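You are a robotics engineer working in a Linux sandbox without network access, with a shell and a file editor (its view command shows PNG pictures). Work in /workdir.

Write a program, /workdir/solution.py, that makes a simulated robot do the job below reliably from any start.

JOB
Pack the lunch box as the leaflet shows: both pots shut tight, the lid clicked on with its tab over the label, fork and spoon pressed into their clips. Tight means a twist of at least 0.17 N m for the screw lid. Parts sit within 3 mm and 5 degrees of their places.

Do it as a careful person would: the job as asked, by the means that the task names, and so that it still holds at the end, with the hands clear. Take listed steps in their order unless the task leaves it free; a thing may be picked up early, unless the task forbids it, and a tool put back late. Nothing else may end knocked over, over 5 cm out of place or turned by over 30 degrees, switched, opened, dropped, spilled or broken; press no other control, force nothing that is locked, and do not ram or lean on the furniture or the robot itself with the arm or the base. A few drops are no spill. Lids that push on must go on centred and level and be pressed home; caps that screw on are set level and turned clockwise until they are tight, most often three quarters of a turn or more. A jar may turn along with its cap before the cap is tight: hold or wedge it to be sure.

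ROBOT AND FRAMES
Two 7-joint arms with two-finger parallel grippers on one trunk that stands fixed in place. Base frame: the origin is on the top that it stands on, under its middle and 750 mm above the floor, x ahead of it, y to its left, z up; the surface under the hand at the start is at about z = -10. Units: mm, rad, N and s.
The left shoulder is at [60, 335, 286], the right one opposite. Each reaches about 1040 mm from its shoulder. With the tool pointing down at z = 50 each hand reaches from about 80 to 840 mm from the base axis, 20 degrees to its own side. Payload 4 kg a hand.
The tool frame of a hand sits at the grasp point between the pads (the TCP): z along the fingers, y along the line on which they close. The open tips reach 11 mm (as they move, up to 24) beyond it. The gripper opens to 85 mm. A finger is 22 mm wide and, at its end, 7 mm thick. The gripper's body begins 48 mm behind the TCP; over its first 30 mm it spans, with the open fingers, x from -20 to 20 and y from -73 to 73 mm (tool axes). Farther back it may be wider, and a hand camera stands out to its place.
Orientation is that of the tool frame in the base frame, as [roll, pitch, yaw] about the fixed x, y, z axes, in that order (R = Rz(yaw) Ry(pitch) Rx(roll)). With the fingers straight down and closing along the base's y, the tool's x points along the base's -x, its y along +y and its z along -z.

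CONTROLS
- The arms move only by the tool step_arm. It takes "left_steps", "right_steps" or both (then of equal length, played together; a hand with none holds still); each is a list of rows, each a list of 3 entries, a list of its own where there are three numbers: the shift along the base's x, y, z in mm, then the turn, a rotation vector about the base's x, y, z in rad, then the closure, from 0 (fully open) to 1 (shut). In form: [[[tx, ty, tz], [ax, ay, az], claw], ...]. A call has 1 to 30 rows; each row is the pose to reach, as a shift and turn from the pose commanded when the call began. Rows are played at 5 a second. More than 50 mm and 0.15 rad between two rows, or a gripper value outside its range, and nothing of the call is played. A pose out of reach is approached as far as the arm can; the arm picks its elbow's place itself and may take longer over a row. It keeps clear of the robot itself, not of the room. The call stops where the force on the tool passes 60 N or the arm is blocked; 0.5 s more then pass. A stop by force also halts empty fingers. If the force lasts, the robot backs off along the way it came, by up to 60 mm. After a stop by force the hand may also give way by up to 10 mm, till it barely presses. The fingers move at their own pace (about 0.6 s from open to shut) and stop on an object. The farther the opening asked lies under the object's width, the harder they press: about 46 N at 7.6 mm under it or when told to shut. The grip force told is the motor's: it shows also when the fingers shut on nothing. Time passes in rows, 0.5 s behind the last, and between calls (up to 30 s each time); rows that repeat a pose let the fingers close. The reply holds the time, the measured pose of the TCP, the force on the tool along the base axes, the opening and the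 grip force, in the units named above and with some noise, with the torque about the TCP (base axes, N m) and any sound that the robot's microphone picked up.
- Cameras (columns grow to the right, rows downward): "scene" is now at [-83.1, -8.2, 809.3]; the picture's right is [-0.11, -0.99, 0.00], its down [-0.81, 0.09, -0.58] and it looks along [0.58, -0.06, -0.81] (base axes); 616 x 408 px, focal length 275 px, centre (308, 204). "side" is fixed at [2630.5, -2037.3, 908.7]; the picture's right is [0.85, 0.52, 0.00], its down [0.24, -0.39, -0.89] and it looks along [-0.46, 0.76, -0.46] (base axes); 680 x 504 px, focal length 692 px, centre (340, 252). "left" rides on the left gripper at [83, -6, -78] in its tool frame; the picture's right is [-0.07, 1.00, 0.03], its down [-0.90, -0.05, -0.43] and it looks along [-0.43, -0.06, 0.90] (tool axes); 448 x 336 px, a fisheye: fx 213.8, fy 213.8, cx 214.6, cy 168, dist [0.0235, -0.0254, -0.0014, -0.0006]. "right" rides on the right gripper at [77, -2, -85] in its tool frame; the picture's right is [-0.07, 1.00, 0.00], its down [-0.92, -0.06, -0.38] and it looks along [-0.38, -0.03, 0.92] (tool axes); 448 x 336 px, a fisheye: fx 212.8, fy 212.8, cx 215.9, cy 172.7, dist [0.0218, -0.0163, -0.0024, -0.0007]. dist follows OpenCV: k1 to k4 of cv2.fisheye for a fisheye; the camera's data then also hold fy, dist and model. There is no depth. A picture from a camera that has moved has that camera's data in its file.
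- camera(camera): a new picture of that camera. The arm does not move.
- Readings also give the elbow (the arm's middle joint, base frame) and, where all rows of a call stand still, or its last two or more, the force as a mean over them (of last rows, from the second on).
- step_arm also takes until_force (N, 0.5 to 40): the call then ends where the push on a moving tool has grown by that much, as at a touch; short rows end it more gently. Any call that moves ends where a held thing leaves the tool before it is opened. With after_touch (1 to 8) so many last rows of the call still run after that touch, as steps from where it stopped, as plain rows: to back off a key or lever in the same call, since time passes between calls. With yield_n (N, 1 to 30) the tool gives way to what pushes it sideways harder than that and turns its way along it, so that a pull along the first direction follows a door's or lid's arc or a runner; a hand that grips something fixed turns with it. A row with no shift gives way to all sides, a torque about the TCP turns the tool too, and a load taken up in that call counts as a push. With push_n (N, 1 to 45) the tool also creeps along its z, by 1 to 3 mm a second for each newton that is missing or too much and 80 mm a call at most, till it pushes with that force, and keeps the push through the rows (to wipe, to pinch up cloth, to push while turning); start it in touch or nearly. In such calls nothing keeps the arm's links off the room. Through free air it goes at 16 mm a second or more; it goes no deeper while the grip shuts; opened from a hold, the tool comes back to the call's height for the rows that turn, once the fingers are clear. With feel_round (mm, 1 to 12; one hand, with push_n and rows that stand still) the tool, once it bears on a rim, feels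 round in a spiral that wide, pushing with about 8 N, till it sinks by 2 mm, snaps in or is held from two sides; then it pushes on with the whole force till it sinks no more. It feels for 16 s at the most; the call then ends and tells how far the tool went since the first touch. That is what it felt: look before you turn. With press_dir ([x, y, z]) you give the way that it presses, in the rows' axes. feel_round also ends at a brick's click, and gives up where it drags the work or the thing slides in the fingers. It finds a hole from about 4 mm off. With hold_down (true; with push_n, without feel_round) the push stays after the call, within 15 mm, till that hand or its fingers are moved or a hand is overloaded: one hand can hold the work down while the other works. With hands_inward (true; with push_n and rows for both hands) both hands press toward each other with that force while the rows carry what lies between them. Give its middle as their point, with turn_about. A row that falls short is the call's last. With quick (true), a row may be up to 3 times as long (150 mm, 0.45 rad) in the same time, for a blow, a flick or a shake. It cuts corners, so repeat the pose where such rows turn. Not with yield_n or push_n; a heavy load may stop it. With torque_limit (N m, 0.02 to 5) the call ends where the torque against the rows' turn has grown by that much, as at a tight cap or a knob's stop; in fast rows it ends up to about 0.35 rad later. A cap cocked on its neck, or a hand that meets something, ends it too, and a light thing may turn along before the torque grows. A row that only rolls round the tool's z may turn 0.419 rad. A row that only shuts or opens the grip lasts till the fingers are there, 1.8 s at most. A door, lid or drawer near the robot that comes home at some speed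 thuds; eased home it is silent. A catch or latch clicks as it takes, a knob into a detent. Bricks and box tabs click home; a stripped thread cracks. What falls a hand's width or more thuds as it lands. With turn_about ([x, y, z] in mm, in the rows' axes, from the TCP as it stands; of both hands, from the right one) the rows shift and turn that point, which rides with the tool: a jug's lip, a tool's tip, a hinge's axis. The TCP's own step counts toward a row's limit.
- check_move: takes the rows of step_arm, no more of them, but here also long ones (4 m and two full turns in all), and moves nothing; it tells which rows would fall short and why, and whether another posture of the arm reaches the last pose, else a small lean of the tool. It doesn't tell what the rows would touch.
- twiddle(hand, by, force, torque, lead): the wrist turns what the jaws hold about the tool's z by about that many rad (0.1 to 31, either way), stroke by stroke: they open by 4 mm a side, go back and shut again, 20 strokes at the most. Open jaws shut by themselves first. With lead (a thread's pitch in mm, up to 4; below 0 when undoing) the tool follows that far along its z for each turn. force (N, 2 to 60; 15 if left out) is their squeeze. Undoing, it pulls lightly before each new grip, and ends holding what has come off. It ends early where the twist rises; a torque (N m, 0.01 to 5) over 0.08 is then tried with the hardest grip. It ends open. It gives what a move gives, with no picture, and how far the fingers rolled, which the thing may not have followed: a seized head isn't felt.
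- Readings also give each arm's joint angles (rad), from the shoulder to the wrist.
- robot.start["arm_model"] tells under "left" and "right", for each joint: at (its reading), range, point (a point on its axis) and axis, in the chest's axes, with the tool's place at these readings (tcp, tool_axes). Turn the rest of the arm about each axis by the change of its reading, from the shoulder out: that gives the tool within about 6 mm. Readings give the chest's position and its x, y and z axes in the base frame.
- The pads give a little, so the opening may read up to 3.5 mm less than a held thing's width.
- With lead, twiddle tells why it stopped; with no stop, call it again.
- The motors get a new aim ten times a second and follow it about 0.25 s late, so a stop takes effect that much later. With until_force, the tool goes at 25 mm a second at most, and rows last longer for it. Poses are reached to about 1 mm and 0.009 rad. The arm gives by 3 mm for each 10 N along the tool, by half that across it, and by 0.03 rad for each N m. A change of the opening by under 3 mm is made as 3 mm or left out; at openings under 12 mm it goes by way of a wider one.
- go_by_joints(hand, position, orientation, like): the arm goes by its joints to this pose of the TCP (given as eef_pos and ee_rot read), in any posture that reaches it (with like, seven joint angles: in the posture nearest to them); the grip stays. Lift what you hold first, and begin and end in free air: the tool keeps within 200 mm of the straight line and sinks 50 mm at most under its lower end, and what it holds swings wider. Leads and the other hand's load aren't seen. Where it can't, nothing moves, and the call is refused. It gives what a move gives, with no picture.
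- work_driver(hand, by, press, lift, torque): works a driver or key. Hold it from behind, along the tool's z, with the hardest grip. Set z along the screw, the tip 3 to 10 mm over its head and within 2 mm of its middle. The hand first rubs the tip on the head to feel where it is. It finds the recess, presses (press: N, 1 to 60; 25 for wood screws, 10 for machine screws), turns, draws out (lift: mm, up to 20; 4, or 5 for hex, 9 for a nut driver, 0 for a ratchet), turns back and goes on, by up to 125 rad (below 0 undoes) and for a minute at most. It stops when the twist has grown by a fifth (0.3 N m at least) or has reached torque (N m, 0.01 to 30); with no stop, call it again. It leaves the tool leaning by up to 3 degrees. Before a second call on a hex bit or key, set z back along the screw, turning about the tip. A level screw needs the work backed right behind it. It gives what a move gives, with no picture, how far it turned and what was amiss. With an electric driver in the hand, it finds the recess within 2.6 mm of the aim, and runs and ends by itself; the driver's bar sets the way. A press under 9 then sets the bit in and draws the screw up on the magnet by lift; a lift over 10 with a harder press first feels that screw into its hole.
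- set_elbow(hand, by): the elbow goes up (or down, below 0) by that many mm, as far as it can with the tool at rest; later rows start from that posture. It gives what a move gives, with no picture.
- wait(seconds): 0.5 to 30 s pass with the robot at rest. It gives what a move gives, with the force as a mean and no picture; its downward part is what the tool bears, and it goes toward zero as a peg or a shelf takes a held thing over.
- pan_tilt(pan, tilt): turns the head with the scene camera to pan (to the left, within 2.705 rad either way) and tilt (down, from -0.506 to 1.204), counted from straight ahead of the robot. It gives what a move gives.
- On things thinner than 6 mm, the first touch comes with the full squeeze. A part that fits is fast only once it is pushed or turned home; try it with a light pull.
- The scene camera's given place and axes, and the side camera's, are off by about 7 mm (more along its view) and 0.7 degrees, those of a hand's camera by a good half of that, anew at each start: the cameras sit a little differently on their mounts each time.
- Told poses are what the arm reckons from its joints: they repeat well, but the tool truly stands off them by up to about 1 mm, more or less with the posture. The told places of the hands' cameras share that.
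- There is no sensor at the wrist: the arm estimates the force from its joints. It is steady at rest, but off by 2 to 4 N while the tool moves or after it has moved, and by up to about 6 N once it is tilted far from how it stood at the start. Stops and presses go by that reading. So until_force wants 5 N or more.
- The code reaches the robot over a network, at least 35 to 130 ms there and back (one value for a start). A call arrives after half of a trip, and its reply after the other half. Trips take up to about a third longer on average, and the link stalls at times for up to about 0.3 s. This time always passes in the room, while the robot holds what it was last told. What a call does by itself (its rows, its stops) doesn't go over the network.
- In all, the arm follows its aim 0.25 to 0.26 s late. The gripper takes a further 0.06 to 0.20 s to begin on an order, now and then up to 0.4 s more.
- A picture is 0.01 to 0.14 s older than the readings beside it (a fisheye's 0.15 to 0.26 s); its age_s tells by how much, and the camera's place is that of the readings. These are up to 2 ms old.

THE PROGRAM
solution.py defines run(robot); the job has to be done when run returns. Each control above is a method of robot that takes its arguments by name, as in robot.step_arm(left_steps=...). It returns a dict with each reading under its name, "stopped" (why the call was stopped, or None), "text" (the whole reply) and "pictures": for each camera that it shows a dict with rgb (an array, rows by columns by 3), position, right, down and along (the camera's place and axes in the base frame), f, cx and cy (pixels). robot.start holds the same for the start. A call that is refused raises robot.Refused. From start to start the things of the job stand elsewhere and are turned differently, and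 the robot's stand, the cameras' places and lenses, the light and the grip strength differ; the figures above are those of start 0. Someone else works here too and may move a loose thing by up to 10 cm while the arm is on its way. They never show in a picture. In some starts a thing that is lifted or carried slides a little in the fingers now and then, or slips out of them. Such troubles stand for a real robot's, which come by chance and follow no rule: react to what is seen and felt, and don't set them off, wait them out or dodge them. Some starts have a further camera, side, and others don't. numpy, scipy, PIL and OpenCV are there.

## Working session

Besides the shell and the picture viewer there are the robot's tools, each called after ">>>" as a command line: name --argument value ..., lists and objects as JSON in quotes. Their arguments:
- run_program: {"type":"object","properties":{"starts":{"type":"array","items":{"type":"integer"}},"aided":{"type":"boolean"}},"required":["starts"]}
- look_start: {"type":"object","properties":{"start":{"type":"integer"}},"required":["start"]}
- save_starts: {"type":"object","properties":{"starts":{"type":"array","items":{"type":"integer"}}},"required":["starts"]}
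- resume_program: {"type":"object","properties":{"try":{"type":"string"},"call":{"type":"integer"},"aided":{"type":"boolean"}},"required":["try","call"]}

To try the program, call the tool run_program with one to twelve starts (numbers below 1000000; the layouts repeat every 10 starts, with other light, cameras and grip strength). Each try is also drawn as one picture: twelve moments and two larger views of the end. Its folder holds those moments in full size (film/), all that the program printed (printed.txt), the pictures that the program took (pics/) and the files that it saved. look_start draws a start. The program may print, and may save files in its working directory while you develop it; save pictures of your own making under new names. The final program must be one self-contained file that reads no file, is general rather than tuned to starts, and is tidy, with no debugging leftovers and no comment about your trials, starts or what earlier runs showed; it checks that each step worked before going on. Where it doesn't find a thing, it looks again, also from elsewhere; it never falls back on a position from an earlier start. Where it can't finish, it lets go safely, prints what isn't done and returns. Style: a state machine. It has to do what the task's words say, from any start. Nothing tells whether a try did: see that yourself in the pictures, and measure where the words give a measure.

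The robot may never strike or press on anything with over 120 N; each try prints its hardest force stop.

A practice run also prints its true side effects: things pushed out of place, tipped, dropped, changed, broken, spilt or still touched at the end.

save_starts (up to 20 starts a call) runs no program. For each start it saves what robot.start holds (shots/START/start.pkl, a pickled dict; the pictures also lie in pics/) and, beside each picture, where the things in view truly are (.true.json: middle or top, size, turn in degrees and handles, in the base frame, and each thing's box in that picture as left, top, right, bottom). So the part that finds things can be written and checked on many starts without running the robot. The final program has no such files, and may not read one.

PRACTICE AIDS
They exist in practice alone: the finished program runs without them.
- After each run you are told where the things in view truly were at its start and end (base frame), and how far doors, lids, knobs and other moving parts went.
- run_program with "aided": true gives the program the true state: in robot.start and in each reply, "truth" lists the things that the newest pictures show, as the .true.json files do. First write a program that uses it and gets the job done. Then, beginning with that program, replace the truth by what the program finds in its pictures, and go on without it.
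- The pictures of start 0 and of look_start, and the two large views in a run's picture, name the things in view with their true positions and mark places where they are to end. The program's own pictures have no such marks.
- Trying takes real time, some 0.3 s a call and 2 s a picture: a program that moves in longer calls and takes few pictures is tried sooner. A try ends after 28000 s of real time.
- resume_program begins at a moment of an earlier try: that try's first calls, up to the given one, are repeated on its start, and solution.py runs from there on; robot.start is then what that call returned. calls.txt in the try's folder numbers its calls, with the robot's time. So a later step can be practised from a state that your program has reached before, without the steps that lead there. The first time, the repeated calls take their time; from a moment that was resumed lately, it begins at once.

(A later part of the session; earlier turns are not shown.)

```bash
cd /workdir && cat src/f_bench.py
```

```text
# ---------------------------------------------------------------------------
# What is known of the board and the things on it
# ---------------------------------------------------------------------------

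class Relief:
    """The heights of the obstacles about a place, each widened by several margins."""

    CELL, SIZE = 0.5, 640
    MARGINS = {0: 6.0, 1: 2.0, 3: 2.0, 6: 0.7, 10: 0.2}  # with the cost of each mm by which one is entered

    def __init__(self, middle, ground, bodies):
        self.middle = middle[:2]
        heights = np.full((self.SIZE, self.SIZE), ground + 1.5, np.float32)
        for corners in sorted(bodies, key=lambda corners: corners[:, 2].max()):
            cv2.fillConvexPoly(heights, cv2.convexHull(self.cells(corners)), corners[:, 2].max())
        self.layers = np.dstack([
            cv2.dilate(heights, cv2.getStructuringElement(cv2.MORPH_ELLIPSE, (int(2 * m / self.CELL) + 1,) * 2))
            for m in self.MARGINS])

    def cells(self, points):
        return np.int32(np.round((points[:, :2] - self.middle) / self.CELL + self.SIZE / 2))

    def overlaps(self, T, gaps):
        """For each margin, how much higher the hand would have to be at these openings."""
        return self.depths(apply(T, np.vstack([skin(round(gap)) for gap in gaps])))

    def depths(self, points):
        columns, rows = self.cells(points).clip(0, self.SIZE - 1).T
        return (self.layers[rows, columns] - points[:, 2:]).max(0).clip(0)

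    def crowding(self, T, gaps):
        return self.overlaps(T, gaps).clip(0, 30) @ list(self.MARGINS.values())

    def traps(self, T, opened, held):
        """Whether the fingers would catch an obstacle as they close."""
        ys = np.arange(held / 2, opened / 2 + 2)
        return self.depths(apply(T, block((-8, -4, 0, 4, 8), np.r_[ys, -ys], (tip_reach(held),))))[0] > 3

    def hindrance(self, T, wide, held, loose):
        """The cost of a grasp with these openings."""
        return self.crowding(T, (held, loose)) + self.crowding(T, (wide,)) / 2 + 500 * self.traps(T, loose, held)

    def widest(self, T, wide, held, loose):
        """The widest opening for which there is room at a grasp."""
        return next((gap for gap in np.arange(wide, loose, -2)
                     if not self.overlaps(raised(T, 3), (gap,))[1] and not self.traps(T, gap, held)), loose)


class Bench:
    SEEN = 0.42  # the least merit of a fit at which a thing counts as seen

    def __init__(self):
        self.parts = leaflet()
        self.lid = next(part for part in self.parts if part.kind == "box lid")
        self.box, self.scale = None, 1.02
        self.rear = None  # the leaflet leans back from behind this y of the box's first place
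        self.first_place = None

    @property
    def ground(self):
        return self.box[2, 3]

    @property
    def cruise(self):
        """The height of the TCP at which an empty hand clears everything."""
        return self.ground + 112

    @property
    def skyline(self):
        """The height of the highest thing on the board."""
        return self.ground + (72 if self.lid.packed else RIM) * self.scale

    def beside(self, left, height):
        """A place over the box's long axis, so far to the robot's left."""
        return apply(self.box, (left * np.sign(self.box[1, 0]), 0, height))

    def bodies(self, kind, T):
        return [(colour, apply(T, corners * self.scale)) for colour, corners in SHAPES[kind]]

    def solids(self, kind, T):
        return [corners for _, corners in self.bodies(kind, T)]

    def known(self):
        return [part for part in self.parts if part.pose is not None]

    def rider(self, part):
        """The part that sits on this one, if any."""
        return next((other for other in self.parts if other.packed and other.base is part), None)

    def goal(self, part):
        base = self.box if part.base is None else part.base.pose
        return base @ level(part.place * self.scale, part.yaw)

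    def error(self, part):
        """The step from where the part is to the nearest of its goals that look alike."""
        goal, period = self.goal(part), part.how.period
        turn = wrap(yaw_of(goal) - yaw_of(part.pose), period) if period else 0
        return np.r_[(goal - part.pose)[:2, 3], 0, 0, 0, turn]

    def is_off(self, part):
        """Whether a packed part is worth correcting; less so once that has been tried."""
        if "divider" in part.kind:
            return abs(self.error(part)[:3] @ part.pose[:3, 1]) > 1.8 + 0.35 * part.corrections
        if "lid" in part.kind or part.fast or (self.lid.packed and part.base is not self.lid):
            return False
        error = self.error(part) + (self.error(part.base) if part.kind == "quiche" else 0)
        allowed = min((1.5 if part.how.drag else 2.2) + 0.35 * part.corrections + 0.4 * bool(self.rider(part)), 3)
        return norm(error[:2]) > allowed or abs(np.degrees(error[5])) > 1.6 * allowed

    def in_sight(self, part):
        rider = self.rider(part)
        covered = part.base is not self.lid if self.lid.packed else rider and rider.fastening
        return part.packed and not covered

    def forget(self, part):
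        while self.rider(part):
            self.forget(self.rider(part))
        part.last, part.pose = part.pose, None
        part.packed, part.fast, part.astray = False, False, True

    def turn_up(self, part, T):
        """Notes where a part was found. It stays astray unless it stands on the board or about at its goal."""
        part.pose = T
        if tilt_of(T) > 0.14:
            return
        if part.base is None or part.base.packed:
            error, seat = self.error(part), self.goal(part)[2, 3]
            near = norm(error * LEVERS) < 7 if part.fastening else norm(error[:2]) < 18
            part.packed = near and abs(T[2, 3] - seat) < part.proud + 4
        low, span = (seat, part.proud) if part.packed else (self.ground, 7 * (part.kind in CUTLERY))
        z = np.clip(T[2, 3], low, low + span)
        if part.packed or (abs(T[2, 3] - z) < 4 and not self.over_box(T)):
            part.pose, part.astray = upright(T, z), False

    def move_box(self, box):
        for part in self.parts:
            if part.packed:
                part.pose = box @ inverse(self.box) @ part.pose
        self.box = box

    def move_part(self, part, T):
        """A lid takes along what it sits on."""
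        if part.packed and part is self.lid:
            self.move_box(T @ inverse(part.pose) @ self.box)
        elif part.packed and "lid" in part.kind:
            part.base.pose = upright(T, part.base.pose[2, 3])
        part.pose = T

    def lies_on(self, kind, T, place):
        outline = cv2.convexHull(np.float32(np.vstack(self.solids(kind, T))[:, :2]))
        return cv2.pointPolygonTest(outline, (float(place[0]), float(place[1])), True) > -3

    def over_box(self, T):
        return self.lies_on("box", self.box, T[:3, 3])

    def walls(self):
        """The walls of the box as (pose, corners); y is across each."""
        walls = []
        for k, (half, out) in enumerate(((BOX_X, BOX_Y), (BOX_Y, BOX_X)) * 2):
            T = self.box @ level((0, 0, 0), k * PI / 2) @ pose((0, out * self.scale, 0))
            walls.append((T, apply(T, block((-half, half), (-WALL, 0), (0, RIM)) * self.scale)))
        return walls

    def screens(self, view, T):
        """The walls and dividers that stand between the camera and a part."""
        dividers = [(part.pose, self.solids(part.kind, part.pose)[0])
                    for part in self.parts if part.packed and "divider" in part.kind]
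        between = []
        for wall, corners in self.walls() + dividers:
            eye, part = apply(inverse(wall), [view.eye, T[:3, 3]])[:, 1]
            if eye * part < 0 and abs(part) > 8 and T[2, 3] < corners[:, 2].max() - 15:
                between.append(corners)
        return between

    def mirrors(self, view):
        """The walls whose outside is seen at so flat an angle that it takes the colour of the board."""
        eyes = [(apply(inverse(wall), view.eye), wall, corners) for wall, corners in self.walls()]
        return [np.vstack([corners, corners + 8 * wall[:3, 1]])
                for eye, wall, corners in eyes if 0.01 < eye[1] / eye[2] < 0.25]

    def relief(self, T, without):
        """What a hand may meet round a part that lies at T."""
        bodies = [corners for _, corners in self.walls()] + [apply(self.box, prism(BOX_X, BOX_Y, 8, FLOOR + 1.5))]
        bodies += [apply(self.first_place, block((-260, 260), (self.rear + z / 2, self.rear + 200), (z + 20,)))
                   for z in range(0, 260, 20)]
        for part in self.known():
            if part is not without:
                bodies += self.solids(part.kind, part.pose)
        lowest = np.vstack(self.solids(without.kind, T))[:, 2].min()
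        return Relief(T[:3, 3], self.ground if lowest > self.ground - 5 else lowest - 1, bodies)

    def mark_places(self):
        for part in self.parts:
            part.home = part.pose
        corners = np.vstack([c for part in self.known() for c in self.solids(part.kind, part.pose)])
        self.first_place, self.rear = self.box, apply(inverse(self.box), corners)[:, 1].max() + 12

    def outward(self, place):
        """The direction away from the board, at a place beside it."""
        return self.first_place[:3, :3] @ unit((apply(inverse(self.first_place), place) / (350, 130, np.inf)) ** 3)

    def headroom(self, place):
        """The place at a height where a hand may turn without meeting the leaflet."""
        behind = apply(inverse(self.first_place), place)[1] - self.rear
        return np.r_[place[:2], self.ground + max(125, 205 + 2 * behind)]

    # Measuring

    def calibrate(self, views, with_scale):
        """Fits the box at its known height and the way a camera really sits on its hand.
        Gives the box's pose, the scale and the camera's error."""
        def build(x, view):
            shift = view.camera @ inverse(view.told @ pose(x[4:7], x[7:]))
            return [("teal", apply(shift @ self.box @ level((*x[:2], 0), x[2]), SHAPES["box"][0][1] * x[3]))]

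        fit = Fit(build, [0, 0, 0, self.scale, 0, 0, 0, 0, 0, 0],
                  [10, 10, 0.1, 0.03 * with_scale, 3, 3, 5, 0.006, 0.006, 0.006],
                  views, (14, 10, 6, 3, 2, 2), self.mirrors)
        if fit.merit < 0.55:
            raise Trouble("a camera's views of the box do not agree")
        return self.box @ level((*fit.x[:2], 0), fit.x[2]), fit.x[3], pose(fit.x[4:7], fit.x[7:])

    def refine(self, kind, T, views, hidden=(), leeway=5.0):
        """The merit and the pose of a thing that lies near T."""
        turn = 0.016 * leeway * bool(HANDLING[kind].period)
        lift, pitch = (3, 0.05) if kind in CUTLERY and not self.over_box(T) else (0, 0)
        fit = Fit(lambda x, view: self.bodies(kind, T @ pose(x[:3], x[3:])), np.zeros(6),
                  (leeway, leeway, lift, 0, pitch, turn), views, (8, 4, 2, 2),
                  lambda view: list(hidden) + (self.mirrors(view) if kind == "box" else self.screens(view, T)))
        return fit.merit, T @ pose(fit.x[:3], fit.x[3:])

    def guesses(self, kind, views, frame, spans, count):
        return search(self.bodies(kind, np.eye(4)), HANDLING[kind].period, views, frame, spans, count)

    def candidates(self, kind, views, guesses, hidden=()):
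        """The (rank, pose) of those guesses at which a fit sees the thing, best first."""
        found = []
        for score, T in guesses:
            steep = sorted(views, key=lambda view: -view.sight(T[:3, 3]))[:4]
            for turn in (0, PI / 2) if kind == "ice pack" else (0,):
                if score > 0.12:
                    merit, fitted = self.refine(kind, T @ level((0, 0, 0), turn), steep, hidden)
                    found += [(merit + score, fitted)] * int(merit > self.SEEN)
        return sorted(found, key=first_item, reverse=True)

    def find_near(self, kind, T, views, span, hidden=()):
        """The pose of a thing within the span about T, turned as little as may be; or None."""
        period = HANDLING[kind].period
        guesses = self.guesses(kind, views, level(T[:3, 3], yaw_of(T)), (span, span), 2)
        for _, found in self.candidates(kind, views, guesses, hidden):
            turn = yaw_of(found) - yaw_of(T)
            return found @ level((0, 0, 0), (wrap(turn, period) if period else 0) - turn)
        return None

    def track(self, kind, T, views, span, hidden=()):
        """The pose of a thing that should still lie at T, or else within the span; or None.
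        A single view says little along some directions, so it has to show a shift clearly."""
        merit, found = self.refine(kind, T, views, hidden)
        if len(views) == 1:
            steady = self.refine(kind, T, views, hidden, 0.25)
            merit, found = steady if steady[0] > max(merit - 0.15, 0.6) else (merit, found)
        other = self.find_near(kind, T, views, span, hidden) if merit < 0.82 else None
        better = other is not None and self.refine(kind, other, views, hidden)[0] > merit + 0.15
        return other if better or merit < 0.6 else found

    def track_box(self, views, hidden=()):
        kind, T = ("box lid", self.lid.pose) if self.lid.packed else ("box", self.box)
        found = self.track(kind, T, views, 120, hidden)
        if found is None:
            raise Trouble("the box is not where it was")
        self.move_box(found @ inverse(T) @ self.box)

    def track_part(self, part, views, hidden=()):
        """Measures a packed part anew; tells whether it is there."""
        rider = self.rider(part)
        hidden = list(hidden) + (self.solids(rider.kind, rider.pose) if rider else [])
        found = part.pose if part is self.lid else self.track(part.kind, part.pose, views, 15, hidden)
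        if found is not None:
            self.move_part(part, found)
        return found is not None

    def in_hand(self, kind, held, first, now):
        """The pose of a part in the tool frame, from how it has slid between two views; None if it is gone."""
        def fit(view):
            return Fit(lambda x, view: self.bodies(kind, view.tcp @ pose(x[:3], x[3:]) @ held),
                       np.zeros(6), (3, 1, 3, 0, 0.05, 0.01), [view], (12, 6, 3, 2, 2))

        before, after = fit(first), fit(now)
        if now.gap < first.gap - 2.2 or (now.squeeze < 0.8 and after.merit < 0.4 and after.tint < 0.5):
            return None
        across = np.r_[np.cross(unit(held[:3, 3] - apply(inverse(now.tcp), now.eye)), (0, 1, 0)), 0, 0, 0]
        slide = min(abs(across @ after.x), abs(across @ (after.x - before.x)))
        clear = after.merit > 0.65 and slide > (1.5 if before.merit > 0.65 else 4)
        return pose(after.x[:3], after.x[3:]) @ held if clear and kind in ("box lid", *CUTLERY) else held

    def is_taken(self, T):
        return self.over_box(T) or any(self.lies_on(part.kind, part.pose, T[:3, 3]) for part in self.known())

    def take_stock(self, views):
        """Gives each part that has no place the best candidate that is not something else."""
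        for count in (3, 20):
            found, wanted = [], [part for part in self.parts if part.pose is None]
            for kind in sorted({part.kind for part in wanted}):
                guesses = self.guesses(kind, views, raised(self.box, 6 * (kind in CUTLERY)), (470, 260), count)
                guesses = [(score, T) for score, T in guesses if not self.is_taken(T)][:6]
                found += [(rank, kind, T) for rank, T in self.candidates(kind, views, guesses)]
            for _, kind, T in sorted(found, key=first_item, reverse=True):
                twins = [part for part in wanted if part.kind == kind and part.pose is None]
                ways = [30 if part.astray or part.home is None else norm((part.home - T)[:2, 3]) for part in twins]
                if twins and not self.is_taken(T):
                    twins[np.argmin(ways)].pose = T
```

```bash
cd /workdir && cat src/g_stray.py src/z_run.py; sed -n 1,250p src/h_packer.py
```

```text
# ---------------------------------------------------------------------------
# Finding a part that has fallen and may lie in any way
# ---------------------------------------------------------------------------

def notches(xs, zs):
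    return block(xs, (0,), zs), ((0, 1, 0), (0, -1, 0))


# Where the outline does not tell top from bottom: points on fine details, and the sides that show them.
DETAILS = {"long divider": notches((-35, 35), (24, 28, 32)), "short divider": notches((0,), (6, 10, 14)),
           "screw lid": (turned((20, 0)), (-UP,)), "snap lid": (turned((20, 0)), (-UP,)),
           "clementine": (turned((1.5, 38)), (UP,)), "ice pack": (turned((4, 24.6)), (UP,))}


def middle_of(kind):
    corners = np.vstack([corners for _, corners in SHAPES[kind]])
    return (corners.min(0) + corners.max(0)) / 2


@lru_cache(maxsize=None)
def patches(kind):
    """For each colour, points all over the part about its middle, with normals as long as their
    share of the surface. Further colours show from above only."""
    random, main, result = np.random.default_rng(0), SHAPES[kind][0][0], {}
    for colour in dict(SHAPES[kind]):
        hulls = [ConvexHull(corners, qhull_options="QJ") for c, corners in SHAPES[kind] if c == colour]
        faces = np.vstack([hull.points[hull.simplices] for hull in hulls])
        normals = np.vstack([hull.equations[:, :3] for hull in hulls])
        areas = norm(np.cross(faces[:, 1] - faces[:, 0], faces[:, 2] - faces[:, 0]))
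        run = np.cumsum(areas * ((normals[:, 2] > 0.5) | (colour == main)))
        count, weight = (120, 4) if colour == main else (12, 0.3)
        k = np.searchsorted(run, (np.arange(count) + 0.5) / count * run[-1])
        points = np.einsum("nk,nkj->nj", random.dirichlet((1, 1, 1), count), faces[k])
        result.setdefault(colour or "white", (points - middle_of(kind), normals[k] * weight / count))
    return result


def surface(kind, scale):
    return (next(iter(patches(kind).values()))[0] + middle_of(kind)) * scale


class Hunt:
    """The signs of a part in some views, without those that known things account for."""

    FOUND, SURE = 0.75, 1.0  # the least rank of a find, and the one that ends the search

    def __init__(self, bench, kind, views):
        self.bench, self.kind, self.views = bench, kind, views
        self.origin = pose(-middle_of(kind) * bench.scale)
        known = [corners for part in bench.known() if bench.in_sight(part) or not part.packed
                 for corners in bench.solids(part.kind, part.pose)]
        self.signs = {}
        for view in views:
            covers = [view.cover([corners], 2) * view.clear > 0 for corners in known]
            for colour in patches(kind):
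                mask, free = view.mask(colour), view.clear.copy()
                for cover in covers:
                    free[cover] *= mask[cover].sum() < 0.4 * cover.sum()
                around = cv2.blur(mask * free, (101, 101)) / (cv2.blur(free, (101, 101)) + 0.01)
                self.signs[view, colour] = (mask - np.maximum(around, 0.3)) * free

    def spots(self):
        """The places on the board, likeliest first, at which the part's colour shows from all sides.
        The lid is told from the box by its clips."""
        bench, total, seen = self.bench, 0, 0.5
        colour = "purple" if self.kind == "box lid" else next(iter(patches(self.kind)))
        axes = np.arange(0, 80, 6), np.arange(-260, bench.rear + 30, 5), np.arange(-480, 481, 5)
        grid = apply(bench.first_place, np.stack(np.meshgrid(*axes, indexing="ij")[::-1], -1))
        flat = grid.reshape(-1, len(axes[2]), 3)
        for view in self.views:
            weight = view.sight(flat)
            total, seen = total + weight * sample(self.signs[view, colour], view.project(flat)), seen + weight
        score = gaussian_filter((total / seen).clip(0).reshape(grid.shape[:3]) ** 2, 2)
        in_box = (abs(apply(inverse(bench.box), grid)[..., :2]) < (BOX_X, BOX_Y)).all(-1)
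        for allowed in (True, in_box, True, True):  # in the box, little of a part may show
            place = grid.reshape(-1, 3)[np.where(allowed, score, -1).argmax()]
            score[norm((grid - place)[..., :2]) < 70] = 0
            yield pose(place)

    def scores(self, places, turns):
        total = 0
        for colour, (points, normals) in patches(self.kind).items():
            world = places[:, None] + self.bench.scale * points @ turns.transpose(0, 2, 1)
            for view in self.views:
                facing = (np.einsum("mi,mij->mj", unit(view.eye - places), turns) @ normals.T).clip(0)
                total = total + (facing * sample(self.signs[view, colour], view.project(world))).sum(1)
        return total / len(self.views)

    def guesses(self, place, random):
        """Poses of the part's middle: many at random, of which ever fewer are improved ever more finely."""
        size = norm(surface(self.kind, 1) - middle_of(self.kind)).max()
        places = place + random.normal(0, 10 + size / 4, (1536, 3)) * (1, 1, 0.6)
        turns = Rotation.from_quat(random.normal(size=(1536, 4))).as_matrix()
        scores = self.scores(places, turns)
        for count, step in ((256, 8), (128, 6), (64, 4), (32, 3), (16, 2), (8, 1)):
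            best = np.argsort(-scores)[:count]
            places, turns, scores = places[best], turns[best], scores[best]
            for _ in range(int(200 / np.sqrt(count))):
                shifted = places + random.normal(0, step, (count, 3))
                tipped = turns @ Rotation.from_rotvec(random.normal(0, step, (count, 3)) / (20, size, size)).as_matrix()
                tried = self.scores(shifted, tipped)
                better = tried > scores
                places[better], turns[better], scores[better] = shifted[better], tipped[better], tried[better]
        return [pose(place, Rotation.from_matrix(turn).as_rotvec()) for place, turn in zip(places, turns)]

    def refine(self, T):
        def build(x, view):
            moved = T @ pose(x[:3], x[3:])
            bodies = self.bench.bodies(self.kind, moved @ self.origin)
            main, from_above = bodies[0][0], unit(view.eye - T[:3, 3]) @ T[:3, 2] > 0.6
            return [((colour or "white") if colour == main or (main and from_above) else None, corners)
                    for colour, corners in bodies]

        fit = Fit(build, np.zeros(6), (5, 5, 5, 0.2, 0.2, 0.2), self.views, (8, 5, 3, 2),
                  lambda view: self.bench.screens(view, T))
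        T = T @ pose(fit.x[:3], fit.x[3:])
        return fit.merit + self.scores(T[None, :3, 3], T[None, :3, :3])[0] + 0.02 * T[2, 2], T

    def detail(self, T):
        """How clearly the fine details show where they would be; 0 if no view could see them."""
        (points, sides), faint = DETAILS[self.kind], 0.17 if "lid" in self.kind else 0.1
        points, shown = apply(T @ self.origin, points * self.bench.scale), []
        for view in self.views:
            pixels = view.project(points)[None]
            free = sample(view.clear * (1 - view.cover(self.bench.screens(view, T), 3)), pixels) > 0.9
            if (np.array(sides) @ T[:3, :3].T @ unit(view.eye - points.mean(0))).max() > 0.3 and free.mean() > 0.3:
                plain = cv2.medianBlur(np.uint8(view.rgb * 200), 13) / np.float32(200)
                fine = norm(cv2.GaussianBlur(np.log(view.rgb + 0.1) - np.log(plain + 0.1), (0, 0), 0.8))
                shown.append(sample(cv2.dilate(fine, np.ones((3, 3))), pixels)[free].mean() - faint)
        return min(np.median(shown or 0), 0.25)

    def near(self, hint, random):
        """The rank and the pose of the part, if its middle lies near the hint."""
        rank, T = max(map(self.refine, [hint] + self.guesses(hint[:3, 3], random)[:3]), key=first_item)
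        others = [T @ pose(turn=turn) for turn in PI * np.eye(3)]
        if not HANDLING[self.kind].period:  # colour says little of how a round part lies
            rests = [(0, 0), (PI, 0)] + [(PI / 2, k * PI / 6) for k in range(12)]
            others[1:] = [level(T[:3, 3], yaw) @ pose(turn=(0, tilt, 0)) for tilt, yaw in rests]
        rank, T = max([(rank, T), *map(self.refine, others)], key=first_item)
        if self.kind in DETAILS:
            T = max(T, T @ pose(turn=(PI, 0, 0)), key=lambda T: self.detail(T) + 0.01 * T[2, 2])
        return rank, T @ self.origin


def holds(kind, scale):
    """The ways to take a part from any side, as (cost, handling, pose of the TCP in the part's frame)."""
    how, corners = HANDLING[kind], SHAPES[kind][kind == "box lid"][1]
    height, steps = np.ptp(corners[:, 2]), np.arange(0, 6.2, PI / 2 if how.period else PI / 12)
    spins = steps[::2] if how.width < 20 else steps
    sideways = how._replace(held=3, shut=(0, 0)) if how.soft else how  # a soft wall is pinched flat
    ways = [(sideways if abs(np.sin(pitch)) > 0.8 else how, hand_pose((0, 0, 0), spin) @ pose(turn=(0, pitch, 0)))
            for spin in spins for pitch in steps]
    if kind not in ("baking cup", "quiche", "clementine", "box lid"):  # also from top to bottom
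        endwise = how._replace(width=height, held=height, shut=(height - 4,) * 2, loose=height + 6)
        ways += [(endwise, level((0, 0, 0), spin) @ pose(turn=(roll, 0, 0)))
                 for spin in steps for roll in (PI / 2, -PI / 2)]
    for how, R in ways:
        x, y, z = apply(inverse(R), corners * scale).T
        widest = abs(y - y.mean()) > np.ptp(y) / 2 - 0.2
        offsets = np.linspace(-0.8, 0.8, 5) * (np.ptp(x) / 2 - 12) if np.ptp(x) > 70 else (0,)
        for offset, bite in product(offsets, (12, 8, 5, 2)):
            place = x[widest].mean() + offset, y.mean(), z[widest].min() + bite - tip_reach(how.held * scale)
            yield 60 / bite + abs(offset) / 10, how, R @ pose(place)


def stands_free(hold, gap):
    """Whether a part that is held so can be set down upright."""
    return hold[2, 2] < -0.6 and apply(hold, skin(round(gap)))[:, 2].min() > -1


def second_holds(kind, scale, first, gap):
    """The (cost, hold) from the part's top that keep clear of the hand with the first hold."""
    taken = cKDTree(apply(first, np.vstack([skin(round(gap)), skin(round(gap) + 10)])))
    for cost, how, hold in holds(kind, scale):
        if hold[2, 2] < -0.99 and stands_free(hold, how.held):
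            fingers = apply(hold, np.vstack([skin(round(how.held)), skin(round(how.width) + 14)]))
            room = min(taken.query(fingers, distance_upper_bound=10)[0].min(), 10)
            if room > 2:
                yield cost - 3 * room, hold


def run(robot):
    Packer(robot).run()


# ---------------------------------------------------------------------------
# The state machine. Each state is the method of its name and gives the next state.
# ---------------------------------------------------------------------------

class State(Enum):
    FIND_BOX = auto()
    CALIBRATE = auto()
    FIND_LABEL = auto()
    TAKE_STOCK = auto()
    CHOOSE = auto()
    LOCATE = auto()
    GRASP = auto()
    CARRY = auto()
    SEAT = auto()
    RELEASE = auto()
    CHECK = auto()
    NUDGE = auto()
    PRESS = auto()
    SCREW = auto()
    TIGHTEN = auto()
    SEARCH = auto()
    RETRIEVE = auto()
    DRAG = auto()
    HAND_OVER = auto()
    SET_BACK = auto()
    RECOVER = auto()
    FINISH = auto()
    END = auto()


class Packer:
    MOST_TROUBLES = 25
    MOST_TRIES = 14  # of grasps, nudges and strokes on one part
    TWIST = 0.2  # N m that the screw lid has to withstand

    def __init__(self, robot):
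        self.link, self.bench = Link(robot), Bench()
        self.hands = [Hand(self.link, side) for side in ("left", "right")]
        self.hand, self.part = self.hands[0], None  # those at work
        self.how = self.held = None  # the way the part is handled, and its pose in the tool frame
        self.taken_at = self.target = None  # the poses of the TCP for grasping it and for setting it down
        self.grip_view = self.overview = None  # the views of it as it was grasped, and of the whole board
        self.random = np.random.default_rng(0)
        self.troubles = self.looks = 0
        self.ready = self.doubt = False

    def run(self):
        state = State.FIND_BOX
        while state is not State.END:
            try:
                state = getattr(self, state.name.lower())()
            except (Trouble, ArithmeticError, ValueError, cv2.error) as trouble:
                print(f"{state.name}: {trouble}")
                self.troubles += 1
                state = State.RECOVER if self.troubles < self.MOST_TROUBLES else State.FINISH

    # Helpers

    def use(self, hand):
        for other in sorted(self.hands, key=lambda other: other is hand):
            if other is not hand or other.wound_up:
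                other.park()
        self.hand = hand
        return hand

    def use_nearest(self, place):
        """The hand at work, unless the other one reaches the place clearly better."""
        def cost(hand):
            return hand.effort(hand_pose(place, hand.bearing(place))) - 1.5 * (hand is self.hand)
        return self.use(min(self.hands, key=cost))

    def look_from(self, T):
        with suppress(OutOfReach):
            self.use(self.hand).travel(T, self.bench.cruise, Hand.OPEN)
        return self.hand.look()

    def lose(self):
        self.held = None
        self.bench.forget(self.part)
        raise Trouble(f"the {self.part.kind} has slipped from the fingers")

    def openings(self, how=None):
        """The openings at which the fingers come down round the part, hold it and let it go."""
        how = how or self.how
        return np.array([how.width + 14, how.held, how.loose]) * self.bench.scale

    def best_target(self, hand, hold, goal, relief=None):
        """The cost and the pose of the TCP for setting the part down; hold is the TCP in its frame."""
        period, relief = self.part.how.period, relief or self.bench.relief(goal, self.part)
        first = 0 if period else yaw_of(self.bench.box) - yaw_of(goal @ hold)
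        poses = [goal @ level((0, 0, 0), first + turn) @ hold for turn in np.arange(0, 6.2, period or PI / 12)]
        return min(((hand.effort(T) + relief.crowding(T, self.openings()[1:]), T) for T in poses), key=first_item)

    def plan_grasp(self):
        """The hand, and its pose in the part's frame, with most room at both ends of the way."""
        part, bench, how = self.part, self.bench, self.part.how
        here, there = bench.relief(part.pose, part), bench.relief(bench.goal(part), part)
        wide, held, loose = self.openings()
        first = 0 if how.period else yaw_of(bench.box) - yaw_of(part.pose)
        apart = PI / 2 if part.kind == "ice pack" else PI if how.period else PI / 12
        options = []
        for hand, x, turn in product(self.hands, how.offsets, np.arange(0, 6.2, apart)):
            hold = hand_pose((x * bench.scale, 0, how.tips * bench.scale + tip_reach(held)), first + turn)
            T = part.pose @ hold
            cost = hand.effort(T) + here.hindrance(T, wide, held, loose) + abs(x) / 2
            cost += self.best_target(hand, hold, bench.goal(part), there)[0]
            options.append((cost - (hand is self.hand), hand, hold))
        return min(options, key=first_item)[1:]

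    def touch_top(self):
        """Sets the finger tips on the middle of a packed part; gives the TCP's pose for that."""
        part, bench = self.part, self.bench
        relief, spread = bench.relief(part.pose, part), part.how.spread
        top = np.array([0, 0, part.how.top * bench.scale + tip_reach(spread)])
        hand = self.use(min(self.hands, key=lambda hand: abs(hand.spare_reach(hand_pose(part.pose[:3, 3], 0)) - 250)))
        if part.fastening == "screw" and not part.fast:
            start = hand.above(part.pose[:3, 3] + top, 2.2)
        else:
            way = unit(bench.error(part)[:3]) * (part.how.inside > 0)
            start = min((hand_pose(part.pose[:3, 3] + top, yaw_of(bench.box) + k * PI / 8) for k in range(16)),
                        key=lambda T: hand.effort(T) + relief.crowding(T, (spread, part.how.inside or spread))
                        + 12 * abs(way @ T[:3, 0]))
        hand.travel(hand.within_reach(at_height(start, bench.cruise) @ pose((-40, 0, 0))), bench.cruise, spread)
        views = [hand.look()]
        bench.track_box(views)
        if not bench.track_part(part, views):
            raise Trouble(f"the {part.kind} is not where it was put")
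        start[:2, 3] = part.pose[:2, 3]
        hand.go(at_height(start, bench.cruise), raised(start, 14), pace=20)
        hand.settle(raised(start, 14))
        hand.touch(raised(start, -14))
        return start

    def excess(self):
        """How much too high the part under the finger tips stands."""
        part, bench = self.part, self.bench
        return self.hand.tcp[2, 3] - tip_reach(self.hand.gap) - part.how.top * bench.scale - bench.goal(part)[2, 3]

    # Getting to know the place

    def find_box(self):
        bench, area = self.bench, (level((480, 0, 3)), (380, 600))
        for hand in self.hands:
            hand.straighten()
            hand.park()
        for pan in np.roll([0.0, 0.45, -0.45], self.troubles):
            self.link.call("pan_tilt", pan=float(pan), tilt=0.92)
            views = [View(self.link.call("camera", camera="scene")["pictures"]["scene"])]
            lid = bench.guesses("box lid", views, *area, 1)[0][1]
            for score, T in bench.guesses("box", views, *area, 4):
                if score > 0.45 and not bench.lies_on("box", T, lid[:3, 3]):
                    bench.box = T
                    return State.CALIBRATE
        raise Trouble("the box is not in sight")

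    def calibrate(self):
        """Feels the height of the box's floor. Then fits the box, the scale of the set and each
        camera's seat on its hand to views all round."""
        bench, views, heights = self.bench, {}, []
        for hand in self.hands:
            self.use(hand)
            turns = hand.sign * np.array([-2.3, -0.8, 0.8, 2.3])
            far = [self.look_from(hand.above(bench.beside(hand.sign * 110, 230), turn)) for turn in turns[1::-1]]
            bench.box = bench.guesses("box", far, bench.box, (120, 120), 1)[0][1]
            views[hand] = far + [self.look_from(hand.above(bench.beside(0, 120), turn)) for turn in turns]
            hand.go(hand.above(bench.beside(0, 120)), gap=0)
            hand.go(raised(hand.tcp, -65), pace=20)
            heights.append(hand.touch(raised(hand.tcp, -55)))
            hand.ease_off(12)
        bench.box = at_height(bench.box, np.mean(heights) - FLOOR * bench.scale)
        bench.scale = np.mean([bench.calibrate(views[hand], True)[1] for hand in self.hands])
        for hand in self.hands:
            bench.box, _, hand.mount_error = bench.calibrate(views[hand], False)
            hand.balance_white(views[hand])
        return State.FIND_LABEL

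    def find_label(self):
        bench = self.bench
        sides = [bench.box, bench.box @ level((0, 0, 0), PI)]
        for box in sorted(sides, key=lambda box: box[:3, 1] @ box[:3, 3]):
            T = box @ hand_pose((0, -100, 140), -PI / 2)
            view = self.look_from(self.use_nearest(T[:3, 3]).within_reach(T))
            wall = np.array([[(x, -BOX_Y, z) for z in (18, 22, 25)] for x in (-70, -15, 0, 15, 70)])
            saturation = sample(view.hsv[1], view.project(apply(box, wall * bench.scale))).mean(1)
            if saturation[1:4].mean() < 0.7 * saturation[::4].mean():
                bench.box, self.ready = box, True
                return State.TAKE_STOCK
        raise Trouble("the box's label is not in sight")

    def take_stock(self):
        """Finds the loose parts anew, from other places each time. What doesn't stand on the board is astray."""
        bench, self.overview = self.bench, []
        for part in bench.parts:
            part.pose = part.pose if part.packed else None
        for hand in sorted(self.hands, key=lambda hand: hand is not self.hand):
            place = bench.beside(hand.sign * (190, 250, 110)[self.looks % 3], (225, 260)[self.looks % 2])
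            self.use(hand)
            self.overview += [self.look_from(hand.above(place, turn)) for turn in hand.round_trip()]
        if not bench.lid.astray:
            bench.track_box(self.overview)
        bench.take_stock(self.overview)
        self.looks += 1
        for part in bench.parts:
            part.astray = part.astray or part.pose is None
        if bench.rear is None:
            bench.mark_places()
        return State.CHOOSE

    def choose(self):
        """Goes on with what is astray, or else the first step of the leaflet that is not as it should be."""
        bench = self.bench
        for part in sorted(bench.parts, key=lambda part: part.tries if part.astray else np.inf):
            if not part.packed:
                state = State.SEARCH if part.astray else State.LOCATE
            elif bench.is_off(part):
                part.corrections += 1
                part = bench.rider(part) or part
                state = State.NUDGE if part.how.drag else State.LOCATE
            elif part.fastening and not part.fast:
                state = State.SCREW if part.fastening == "screw" else State.PRESS
            else:
                continue
            self.part, self.how = part, part.how
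            part.tries += 1
            return state if part.tries <= self.MOST_TRIES else State.FINISH
        return State.FINISH

    # Moving a part

    def locate(self):
        part, bench = self.part, self.bench
        for _ in range(3):
            hand, hold = self.plan_grasp()
            self.use(hand)
            if part is bench.lid and not bench.over_box(part.pose):  # in the hand, it will hide the box
                bench.track_box([self.look_from(at_height(bench.goal(part) @ hold, bench.cruise + 10))])
            over = at_height(hand_pose((part.pose @ hold)[:3, 3], yaw_of(part.pose @ hold)), bench.cruise)
            aside = min((over @ pose((0, y, 0)) for y in (45, -45)), key=lambda T: norm((T - bench.box)[:2, 3]))
            views = [self.look_from(hand.within_reach(aside)), self.look_from(over)]
            before, found = part.pose, bench.find_near(part.kind, part.pose, views, 30)
            if found is None:
                if part.packed:
                    bench.forget(part)
                return State.TAKE_STOCK
            bench.move_part(part, found)
            if part.tries < 2 and bench.refine(part.kind, found, views)[0] < 0.62:  # it may have been knocked over
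                bench.forget(part)
                return State.TAKE_STOCK
```

```bash
cd /workdir && sed -n 251,640p src/h_packer.py
```

```text
            if norm(difference(before, found) * LEVERS) < 8:
                self.taken_at = found @ hold
                return State.GRASP
        raise Trouble(f"the {part.kind} does not lie still")

    def grasp(self):
        part, bench, hand = self.part, self.bench, self.hand
        (wide, held, loose), relief = self.openings(), bench.relief(part.pose, part)
        wide = relief.widest(self.taken_at, wide, held, loose)
        hold = inverse(part.pose) @ raised(self.taken_at, min(relief.overlaps(self.taken_at, (held,))[0], 5))
        top = max(corners[:, 2].max() for corners in bench.solids(part.kind, part.pose))
        ready = at_height(part.pose @ hold, max(top + 12, bench.ground + 42) + tip_reach(wide))
        hand.go(ready, gap=wide, pace=15)
        hand.settle(ready)
        if hand.lower(part.pose @ hold, 4, 6):
            hand.go(ready, pace=15)
            if part.tries < 2:
                raise Trouble(f"the fingers met something on their way down to the {part.kind}")
            part.astray = not part.packed
            return State.RETRIEVE if part.astray else State.DRAG
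        merit, found = bench.refine(part.kind, part.pose, [hand.look()])
        moved = merit < 0.2 or (merit > 0.6 and norm((found - part.pose)[:2, 3]) > 4)
        self.doubt = moved and not self.doubt
        if self.doubt:
            hand.go(ready, pace=15)
            return State.CHOOSE
        hand.settle(part.pose @ hold)
        hand.grip(*np.multiply(part.how.shut, bench.scale))
        self.taken_at, self.held = hand.tcp, inverse(hand.tcp) @ part.pose
        self.held = centred(self.held, part.how.period)
        part.packed = part.fast = False
        if not held / 2 < hand.gap < held + 5:
            raise Trouble(f"the fingers do not close on the {part.kind} as they should")
        self.grip_view = hand.look()
        return State.CARRY

    def carry(self):
        """Brings the part over its place and sees there how it, the box and its base now stand."""
        part, bench, hand = self.part, self.bench, self.hand
        height = bench.skyline + 10 + hand.tcp[2, 3] - (hand.tcp @ self.held)[2, 3]
        over = self.best_target(hand, inverse(self.held), bench.goal(part))[1]
        hand.go(at_height(hand.tcp, height), pace=14)
        stops = (40, 0) if part.how.width > 20 else (0,)  # from right above, a bulky part hides its place
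        for back in stops:
            hand.go(hand.within_reach(at_height(over, height) @ pose((-back, 0, 0))), pace=30)
            view = hand.look()
            self.held = bench.in_hand(part.kind, self.held, self.grip_view, view)
            if self.held is None:
                self.lose()
            hidden = bench.solids(part.kind, view.tcp @ self.held)
            if part is not bench.lid and (back == stops[0] or bench.over_box(view.camera)):
                bench.track_box([view], hidden)
            if back and part.base and not bench.track_part(part.base, [view], hidden) and part.tries < 2:
                raise Trouble(f"the {part.base.kind} does not show where it was put")
        self.target = self.best_target(hand, inverse(self.held), bench.goal(part))[1]
        hand.go(at_height(self.target, height), pace=25)
        return State.SEAT

    def seat(self):
        part, bench, hand, target = self.part, self.bench, self.hand, self.target
        hand.settle(at_height(target, hand.tcp[2, 3] - 4))
        if part.how.push:
            part.snaps = self.link.snaps
            self.insert(target)
        else:
            fall = bench.relief(target, part).overlaps(target, self.openings()[1:])[0]
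            target = raised(target, 1.04 * fall + 0.8)
            if not hand.lower(raised(target, 5), 4, 6):
                hand.settle(raised(target, 5))
                hand.lower(target, 1.5, 6)
        excess = hand.tcp[2, 3] - target[2, 3]
        if excess > (part.proud + part.play if part.how.push else 7):
            hand.ease_off(8)
            raise Trouble(f"the {part.kind} stops {excess:.0f} mm over its place")
        part.fast = part.fastening == "slot" and abs(excess) < 1.8
        return State.RELEASE

    def insert(self, target):
        """Lowers the part into its seat. Where it comes down on an edge instead, it is tried a little
        to and fro. For a divider the height tells the edge: the rim, where it has to go away from
        the end that bears, then the guides, then the notch."""
        part, hand = self.part, self.hand
        entry = part.how.entry * self.bench.scale
        height, across, along = entry, iter((-1, 2, -3, 4, -2)), iter((0.7, -1.4, 2.1, -2.8, 1.4))
        for _ in range(5):
            hand.go(at_height(target, min(target[2, 3] + height + 4, hand.tcp[2, 3])), pace=8)
            hand.settle(at_height(target, hand.tcp[2, 3]))
            unloaded = hand.read("wrist_torque")
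            hand.lower(raised(target, -5), 2, 5.5)
            height = hand.tcp[2, 3] - target[2, 3]
            if height < part.proud + part.play:
                hand.press(part.how.push, target[2, 3] - 3)
                return
            if "divider" in part.kind and height > entry - 6:
                hand.press(5, hand.tcp[2, 3] - 2)
                shift = (-np.sign(np.cross(UP, hand.read("wrist_torque") - unloaded) @ target[:3, 0]), 0, 0)
            else:
                shift = (next(along), 0, 0) if "divider" in part.kind and height < 30 else (0, next(across), 0)
            hand.ease_off(4)
            target = target @ pose(shift)

    def release(self):
        part, hand = self.part, self.hand
        part.pose, part.packed = hand.tcp @ self.held, True
        height = part.pose[2, 3] if part.fastening in ("snap", "screw") else self.bench.goal(part)[2, 3]
        part.pose = upright(part.pose, height)
        hand.ease_off()
        self.let_go()
        return State.CHECK

    def let_go(self):
        hand = self.hand
        hand.set_gap(self.openings()[2])
        self.held = None
        hand.go(raised(hand.tcp, 25), pace=6)
        hand.go(at_height(hand.tcp, max(hand.tcp[2, 3], self.bench.cruise)), pace=15)

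    def check(self):
        """Measures all that is packed against the box."""
        bench = self.bench
        place = bench.beside(0, 118)
        hand = self.use_nearest(place)
        turn = wrap(yaw_of(bench.box) - hand.bearing(place) - PI / 2, PI).clip(-0.9, 0.9)
        turns = sorted((turn + PI / 2, turn - PI / 2), key=lambda turn: abs(turn - hand.winding(hand.tcp)))
        views = [self.look_from(hand.above(place, turn)) for turn in turns]
        bench.track_box(views)
        for part in bench.parts:
            if not bench.in_sight(part) or ("divider" in part.kind and part is not self.part):
                continue
            if not bench.track_part(part, views) and not bench.rider(part):
                print(f"The {part.kind} is not at its place.")
                bench.forget(part)
        return State.TAKE_STOCK if any(part.astray for part in bench.parts) else State.CHOOSE

    # Work with the finger tips

    def nudge(self):
        """Drags the part to its place, by its top or with the fingers spread inside it."""
        start = self.touch_top()
        hand, part = self.hand, self.part
        if part.how.inside:
            hand.ease_off(2)
            hand.set_gap(part.how.inside * self.bench.scale)
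        else:
            hand.press(7, start[2, 3] - 8)
        step = self.bench.error(part.base if part.fastening else part)
        hand.line(step, max(norm(step[:3]), 20 * abs(step[5])) + 1)
        if part.how.inside:
            hand.set_gap(0)
        hand.ease_off(12)
        return State.CHECK

    def press(self):
        """Presses the part home. What snaps must have been heard to, or have borne the full force twice."""
        part, bench = self.part, self.bench
        start = self.touch_top()
        silent = part.fastening == "snap" and self.link.snaps == part.snaps
        self.hand.press(54 if silent else 25, start[2, 3] - 14)
        if silent and self.link.snaps == part.snaps:
            self.hand.ease_off()
            self.hand.press(54, start[2, 3] - 14)
        excess = self.excess()
        self.hand.ease_off(12)
        part.packed = part.fast = excess < 2.4
        part.pose = at_height(part.pose, bench.goal(part)[2, 3] + excess * (not part.fast))
        if not part.fast:
            print(f"The {part.kind} does not go home and stands {excess:.1f} mm high.")
        return State.CHECK if part.fast else State.CHOOSE

    def screw(self):
        """Runs the lid down its thread, stroke by stroke, and keeps the pot in its place."""
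        part, bench, turn = self.part, self.bench, 4.2
        for _ in range(7):
            start = self.touch_top()
            hand = self.hand
            hand.press(13, start[2, 3] - 14)
            before, feed = self.excess(), PITCH * turn / (2 * PI)
            hand.line(bench.error(part.base) - (0, 0, feed, 0, 0, turn), 30, push_n=13)
            after = self.excess()
            hand.ease_off(12)
            part.pose = at_height(part.pose, bench.goal(part)[2, 3] + max(after, 0))
            if before - after < 0.5 * feed and after < 1.8:
                return State.TIGHTEN
        part.packed = after < 3.5  # or else the thread has not taken, and the lid is set on anew
        raise Trouble(f"the screw lid still stands {after:.1f} mm high")

    def tighten(self):
        """A hard push holds the pot on the floor of the box while the lid is turned. Then the lid
        has to withstand the twist, twice."""
        part, turn = self.part, np.array([0, 0, 0, 0, 0, -1.0])
        start = self.touch_top()
        hand, proofs = self.hand, 0
        for stroke in range(5):
            hand.press(51, start[2, 3] - 8)
            if stroke == 0:
                hand.line(1.2 * turn, 12)
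            else:
                proofs += "torque" in hand.line(0.4 * turn, 10, torque_limit=self.TWIST)
            hand.ease_off(4)
            if proofs == 2:
                part.fast, part.pose = True, at_height(part.pose, self.bench.goal(part)[2, 3])
                return State.CHECK
            hand.lower(raised(hand.tcp, -15), 2, 6)
        raise Trouble("the screw lid does not take the twist")

    # Bringing back a part that has gone astray

    def search(self):
        part, bench = self.part, self.bench
        guess, last = ([] if T is None else [T @ pose(middle_of(part.kind))] for T in (part.pose, part.last))
        part.pose, finds = None, []
        spots = list(Hunt(bench, part.kind, self.overview).spots())
        for hint in guess + spots[:2] + last + spots[2:]:
            place = hint[:3, 3]
            hand, views = self.use_nearest(bench.headroom(place)), []
            for aside in (0, 120):
                for turn in hand.round_trip():
                    stand = bench.headroom(apply(hand.above(place, turn), (0, aside, 0)))
                    views.append(self.look_from(hand.above(stand, turn)))
            if bench.over_box(hint) and part is not bench.lid:
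                bench.track_box(views)
            finds.append(Hunt(bench, part.kind, views).near(hint, self.random))
            if finds[-1][0] > Hunt.SURE:
                break
        rank, T = max(finds, key=first_item)
        if rank < Hunt.FOUND:
            part.astray = False
            raise Trouble(f"the {part.kind} is not in sight")
        bench.turn_up(part, T)
        return State.RETRIEVE if part.astray else State.CHECK if part.packed else State.CHOOSE

    def plan_retrieval(self):
        """The hand, its handling and its pose in the part's frame; each try varies the choice."""
        part, scale, options = self.part, self.bench.scale, []
        here = self.bench.relief(part.pose, part)
        for cost, how, hold in holds(part.kind, scale):
            T, (wide, held, loose) = part.pose @ hold, self.openings(how)
            lean, askew = PI - tilt_of(T), PI - tilt_of(hold)
            if lean < 0.95:
                cost += 15 * lean ** 2 + 5 * min(askew, 1) + 12 * (not stands_free(hold, held))
                cost += here.hindrance(T, wide, held, loose)
                options += [(cost + hand.effort(T) + self.random.normal(0, part.tries / 2), hand, how, hold)
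                            for hand in self.hands]
        for _, hand, how, hold in sorted(options, key=first_item)[:60]:
            gap = how.held * scale
            if how.soft or stands_free(hold, gap) or any(second_holds(part.kind, scale, hold, gap)):
                return hand, how, hold
        raise Trouble(f"there is no way to take the {part.kind} as it lies")

    def take(self, hand, how, lying, hold):
        """Advances along the fingers and shuts them on the part that is lying so; tells whether they hold it."""
        (_, held, _), T, opening = self.openings(how), lying @ hold, hand.asked
        hand.settle(T @ pose((0, 0, -30)))
        if hand.lower(T, 3, 6):
            hand.settle(hand.tcp @ pose((0, 0, -1)))
        if norm((hand.tcp - T)[:3, 3]) < (20 if how.soft else 7):
            hand.grip(*np.multiply(how.shut, self.bench.scale))
            if how.soft or (held / 2 < hand.gap < held + 5 and hand.squeeze > 0.8):
                self.hand, self.how, self.held = hand, how, inverse(hand.tcp) @ lying
                return True
        hand.set_gap(opening)
        return False

    def retrieve(self):
        part, bench = self.part, self.bench
        hand, self.how, hold = self.plan_retrieval()
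        T, (wide, held, loose), relief = part.pose @ hold, self.openings(), bench.relief(part.pose, part)
        ready, self.taken_at = T @ pose((0, 0, -50)), T
        if relief.traps(T, loose, held):
            return State.DRAG
        self.use(hand).travel(ready, bench.cruise + 20, relief.widest(T, wide, held, loose), 20)
        if not self.take(hand, self.how, part.pose, hold):
            hand.go(ready, pace=10)
            return State.CHOOSE if part.how.soft and tilt_of(part.pose) > 0.6 else State.DRAG
        grip_view = hand.look()
        hand.go(raised(hand.tcp, 40), pace=8)
        hand.go(*(hand.within_reach(at_height(hand.tcp, bench.cruise + z)) for z in (20, 110)), pace=20)
        if hand.gap < 0.7 or bench.in_hand(part.kind, self.held, grip_view, hand.look()) is None:
            self.lose()
        if self.how.soft and self.how is not part.how:  # set down half upright, it rights itself
            middle = apply(self.held, middle_of(part.kind))
            self.held = pose(middle, 0.65 * np.cross(UP, self.held[:3, 2])) @ pose(-middle) @ self.held
            return State.SET_BACK
        return State.SET_BACK if stands_free(hold, held) else State.HAND_OVER

    def drag(self):
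        """Draws the part away from what leaves the fingers no room, which may be the edge of the board.
        One that stands on edge is tipped over, onto its underside where there is room for that."""
        part, bench, hand = self.part, self.bench, self.hand
        relief, points = bench.relief(part.pose, part), apply(part.pose, surface(part.kind, bench.scale))
        low, high = points.min(0), points.max(0)
        top = np.r_[(low + high)[:2] / 2, high[2] + tip_reach(0)]
        away = bench.outward(top) * (low[2] < bench.ground - 5)
        shift = min(turned((7, 0), (14, 0)), key=lambda shift: 20 * relief.depths(points + shift + UP)[0]
                    + relief.crowding(pose(shift) @ self.taken_at, self.openings()[1:]) - 10 * shift @ away)
        axis = part.pose[:3, 2] * (1, 1, 0)
        if norm(axis) > 0.9 and high[2] - low[2] > 3.2 * middle_of(part.kind)[2]:
            shift = min(-24 * axis, 24 * axis, key=lambda shift: relief.depths(points.mean(0)[None] + shift)[3])
        start = min((hand_pose(top, k * PI / 8) for k in range(16)),
                    key=lambda T: hand.effort(T) + relief.crowding(T, (0,)))
        hand.travel(raised(start, 12), bench.cruise, 0, 20)
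        hand.touch(raised(start, low[2] - high[2] - 6))
        hand.line(np.r_[shift, 0, 0, 0], norm(shift))
        hand.ease_off(12)
        part.pose = pose(shift) @ part.pose
        return State.CHOOSE

    def hand_over(self):
        """The other hand takes the part from its top, in the air between the arms."""
        part, bench, giver, first = self.part, self.bench, self.hand, inverse(self.held)
        taker, back = next(hand for hand in self.hands if hand is not giver), pose((0, 0, -70))
        lean = (PI - tilt_of(first)) / 2
        wanted = [(0, -hand.sign * np.sin(lean), -np.cos(lean)) for hand in (giver, taker)] + [(1, 0, 1)]
        turn = Rotation.align_vectors(wanted, [first[:3, 2], -UP, first[:3, 0]], (1, 1, 0.02))[0].as_rotvec()
        meetings = [level((520, 0, bench.ground + 330), yaw) @ pose(turn=turn) for yaw in (-0.4, 0, 0.4)]
        options = [(cost + giver.effort(T @ first) + taker.effort(T @ hold), T, hold)
                   for cost, hold in second_holds(part.kind, bench.scale, first, giver.gap) for T in meetings]
        if not options:
            raise Trouble(f"there is no room for a second hand on the {part.kind}")
        _, meeting, second = min(options, key=first_item)
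        try:
            taker.go(meeting @ second @ back @ back, gap=self.openings(part.how)[0])
            giver.go(meeting @ first @ back, meeting @ first, pace=25)
            giver.settle(meeting @ first)
            if not self.take(taker, part.how, meeting, second):
                raise Trouble(f"the second hand gets no hold on the {part.kind}")
            self.taken_at = self.spare_place()
            giver.set_gap(giver.gap + 10)
        finally:
            for hand in (giver, taker):
                hand.go(hand.tcp @ back, pace=10)
            self.use(self.hand)
        return State.SET_BACK

    def spare_place(self):
        """The pose of the TCP for setting the part down where it, or one that is packed, stood at first."""
        part, bench, options = self.part, self.bench, []
        points = surface(part.kind, bench.scale)
        for other in bench.parts:
            suits = other.kind == part.kind or part.how.width > 20
            if other.home is not None and suits and (other is part or other.packed):
                place = other.home if other is part else at_height(other.home, bench.ground)
                relief = bench.relief(place, part)
                cost, T = self.best_target(self.hand, inverse(self.held), place, relief)
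                cost += relief.depths(apply(place, points)).sum() + 20 * (other.how.width < 20 < part.how.width)
                options.append((cost + self.random.normal(0, part.tries), T))
        return min(options, key=first_item)[1]

    def set_back(self):
        """Where the part comes down on one of the board's stands, it is tried a little aside."""
        part, hand, target = self.part, self.hand, self.spare_place()
        hand.travel(raised(target, 20), self.bench.cruise + 30, pace=25)
        for aside in (0, 14, -14):
            self.taken_at = pose(aside * target[:3, 1] * (1, 1, 0)) @ target
            hand.settle(raised(self.taken_at, 20))
            hand.lower(raised(self.taken_at, -3), 2, 6)
            if hand.tcp[2, 3] < target[2, 3] + 5 or aside < 0:
                break
            hand.go(raised(self.taken_at, 20), pace=8)
        part.pose = upright(hand.tcp @ self.held, (target @ self.held)[2, 3])
        self.let_go()
        return State.CHOOSE

    # Trouble and the end

    def put_back(self):
        hand, bench = self.hand, self.bench
        if hand.strain.any():
            hand.ease_off(4)
        if self.held is not None:
            self.part.astray |= self.part.tries > 1  # it may be the wrong way up
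            hand.travel(raised(self.taken_at, 12), bench.cruise + 20, pace=20)
            hand.settle(raised(self.taken_at, 12))
            hand.lower(raised(self.taken_at, -1), 2, 6)
            self.let_go()

    def recover(self):
        self.put_back()
        return State.TAKE_STOCK if self.ready else State.FIND_BOX

    def finish(self):
        for step in (self.put_back, self.hand.park, *(hand.park for hand in self.hands)):
            try:
                step()
            except Trouble as trouble:
                print(trouble)
        left = [part.kind for part in self.bench.parts
                if not part.packed or (part.fastening and not part.fast) or self.bench.is_off(part)]
        print("Not done: " + ", ".join(left) if left else "The lunch box is packed.")
        return State.END
```

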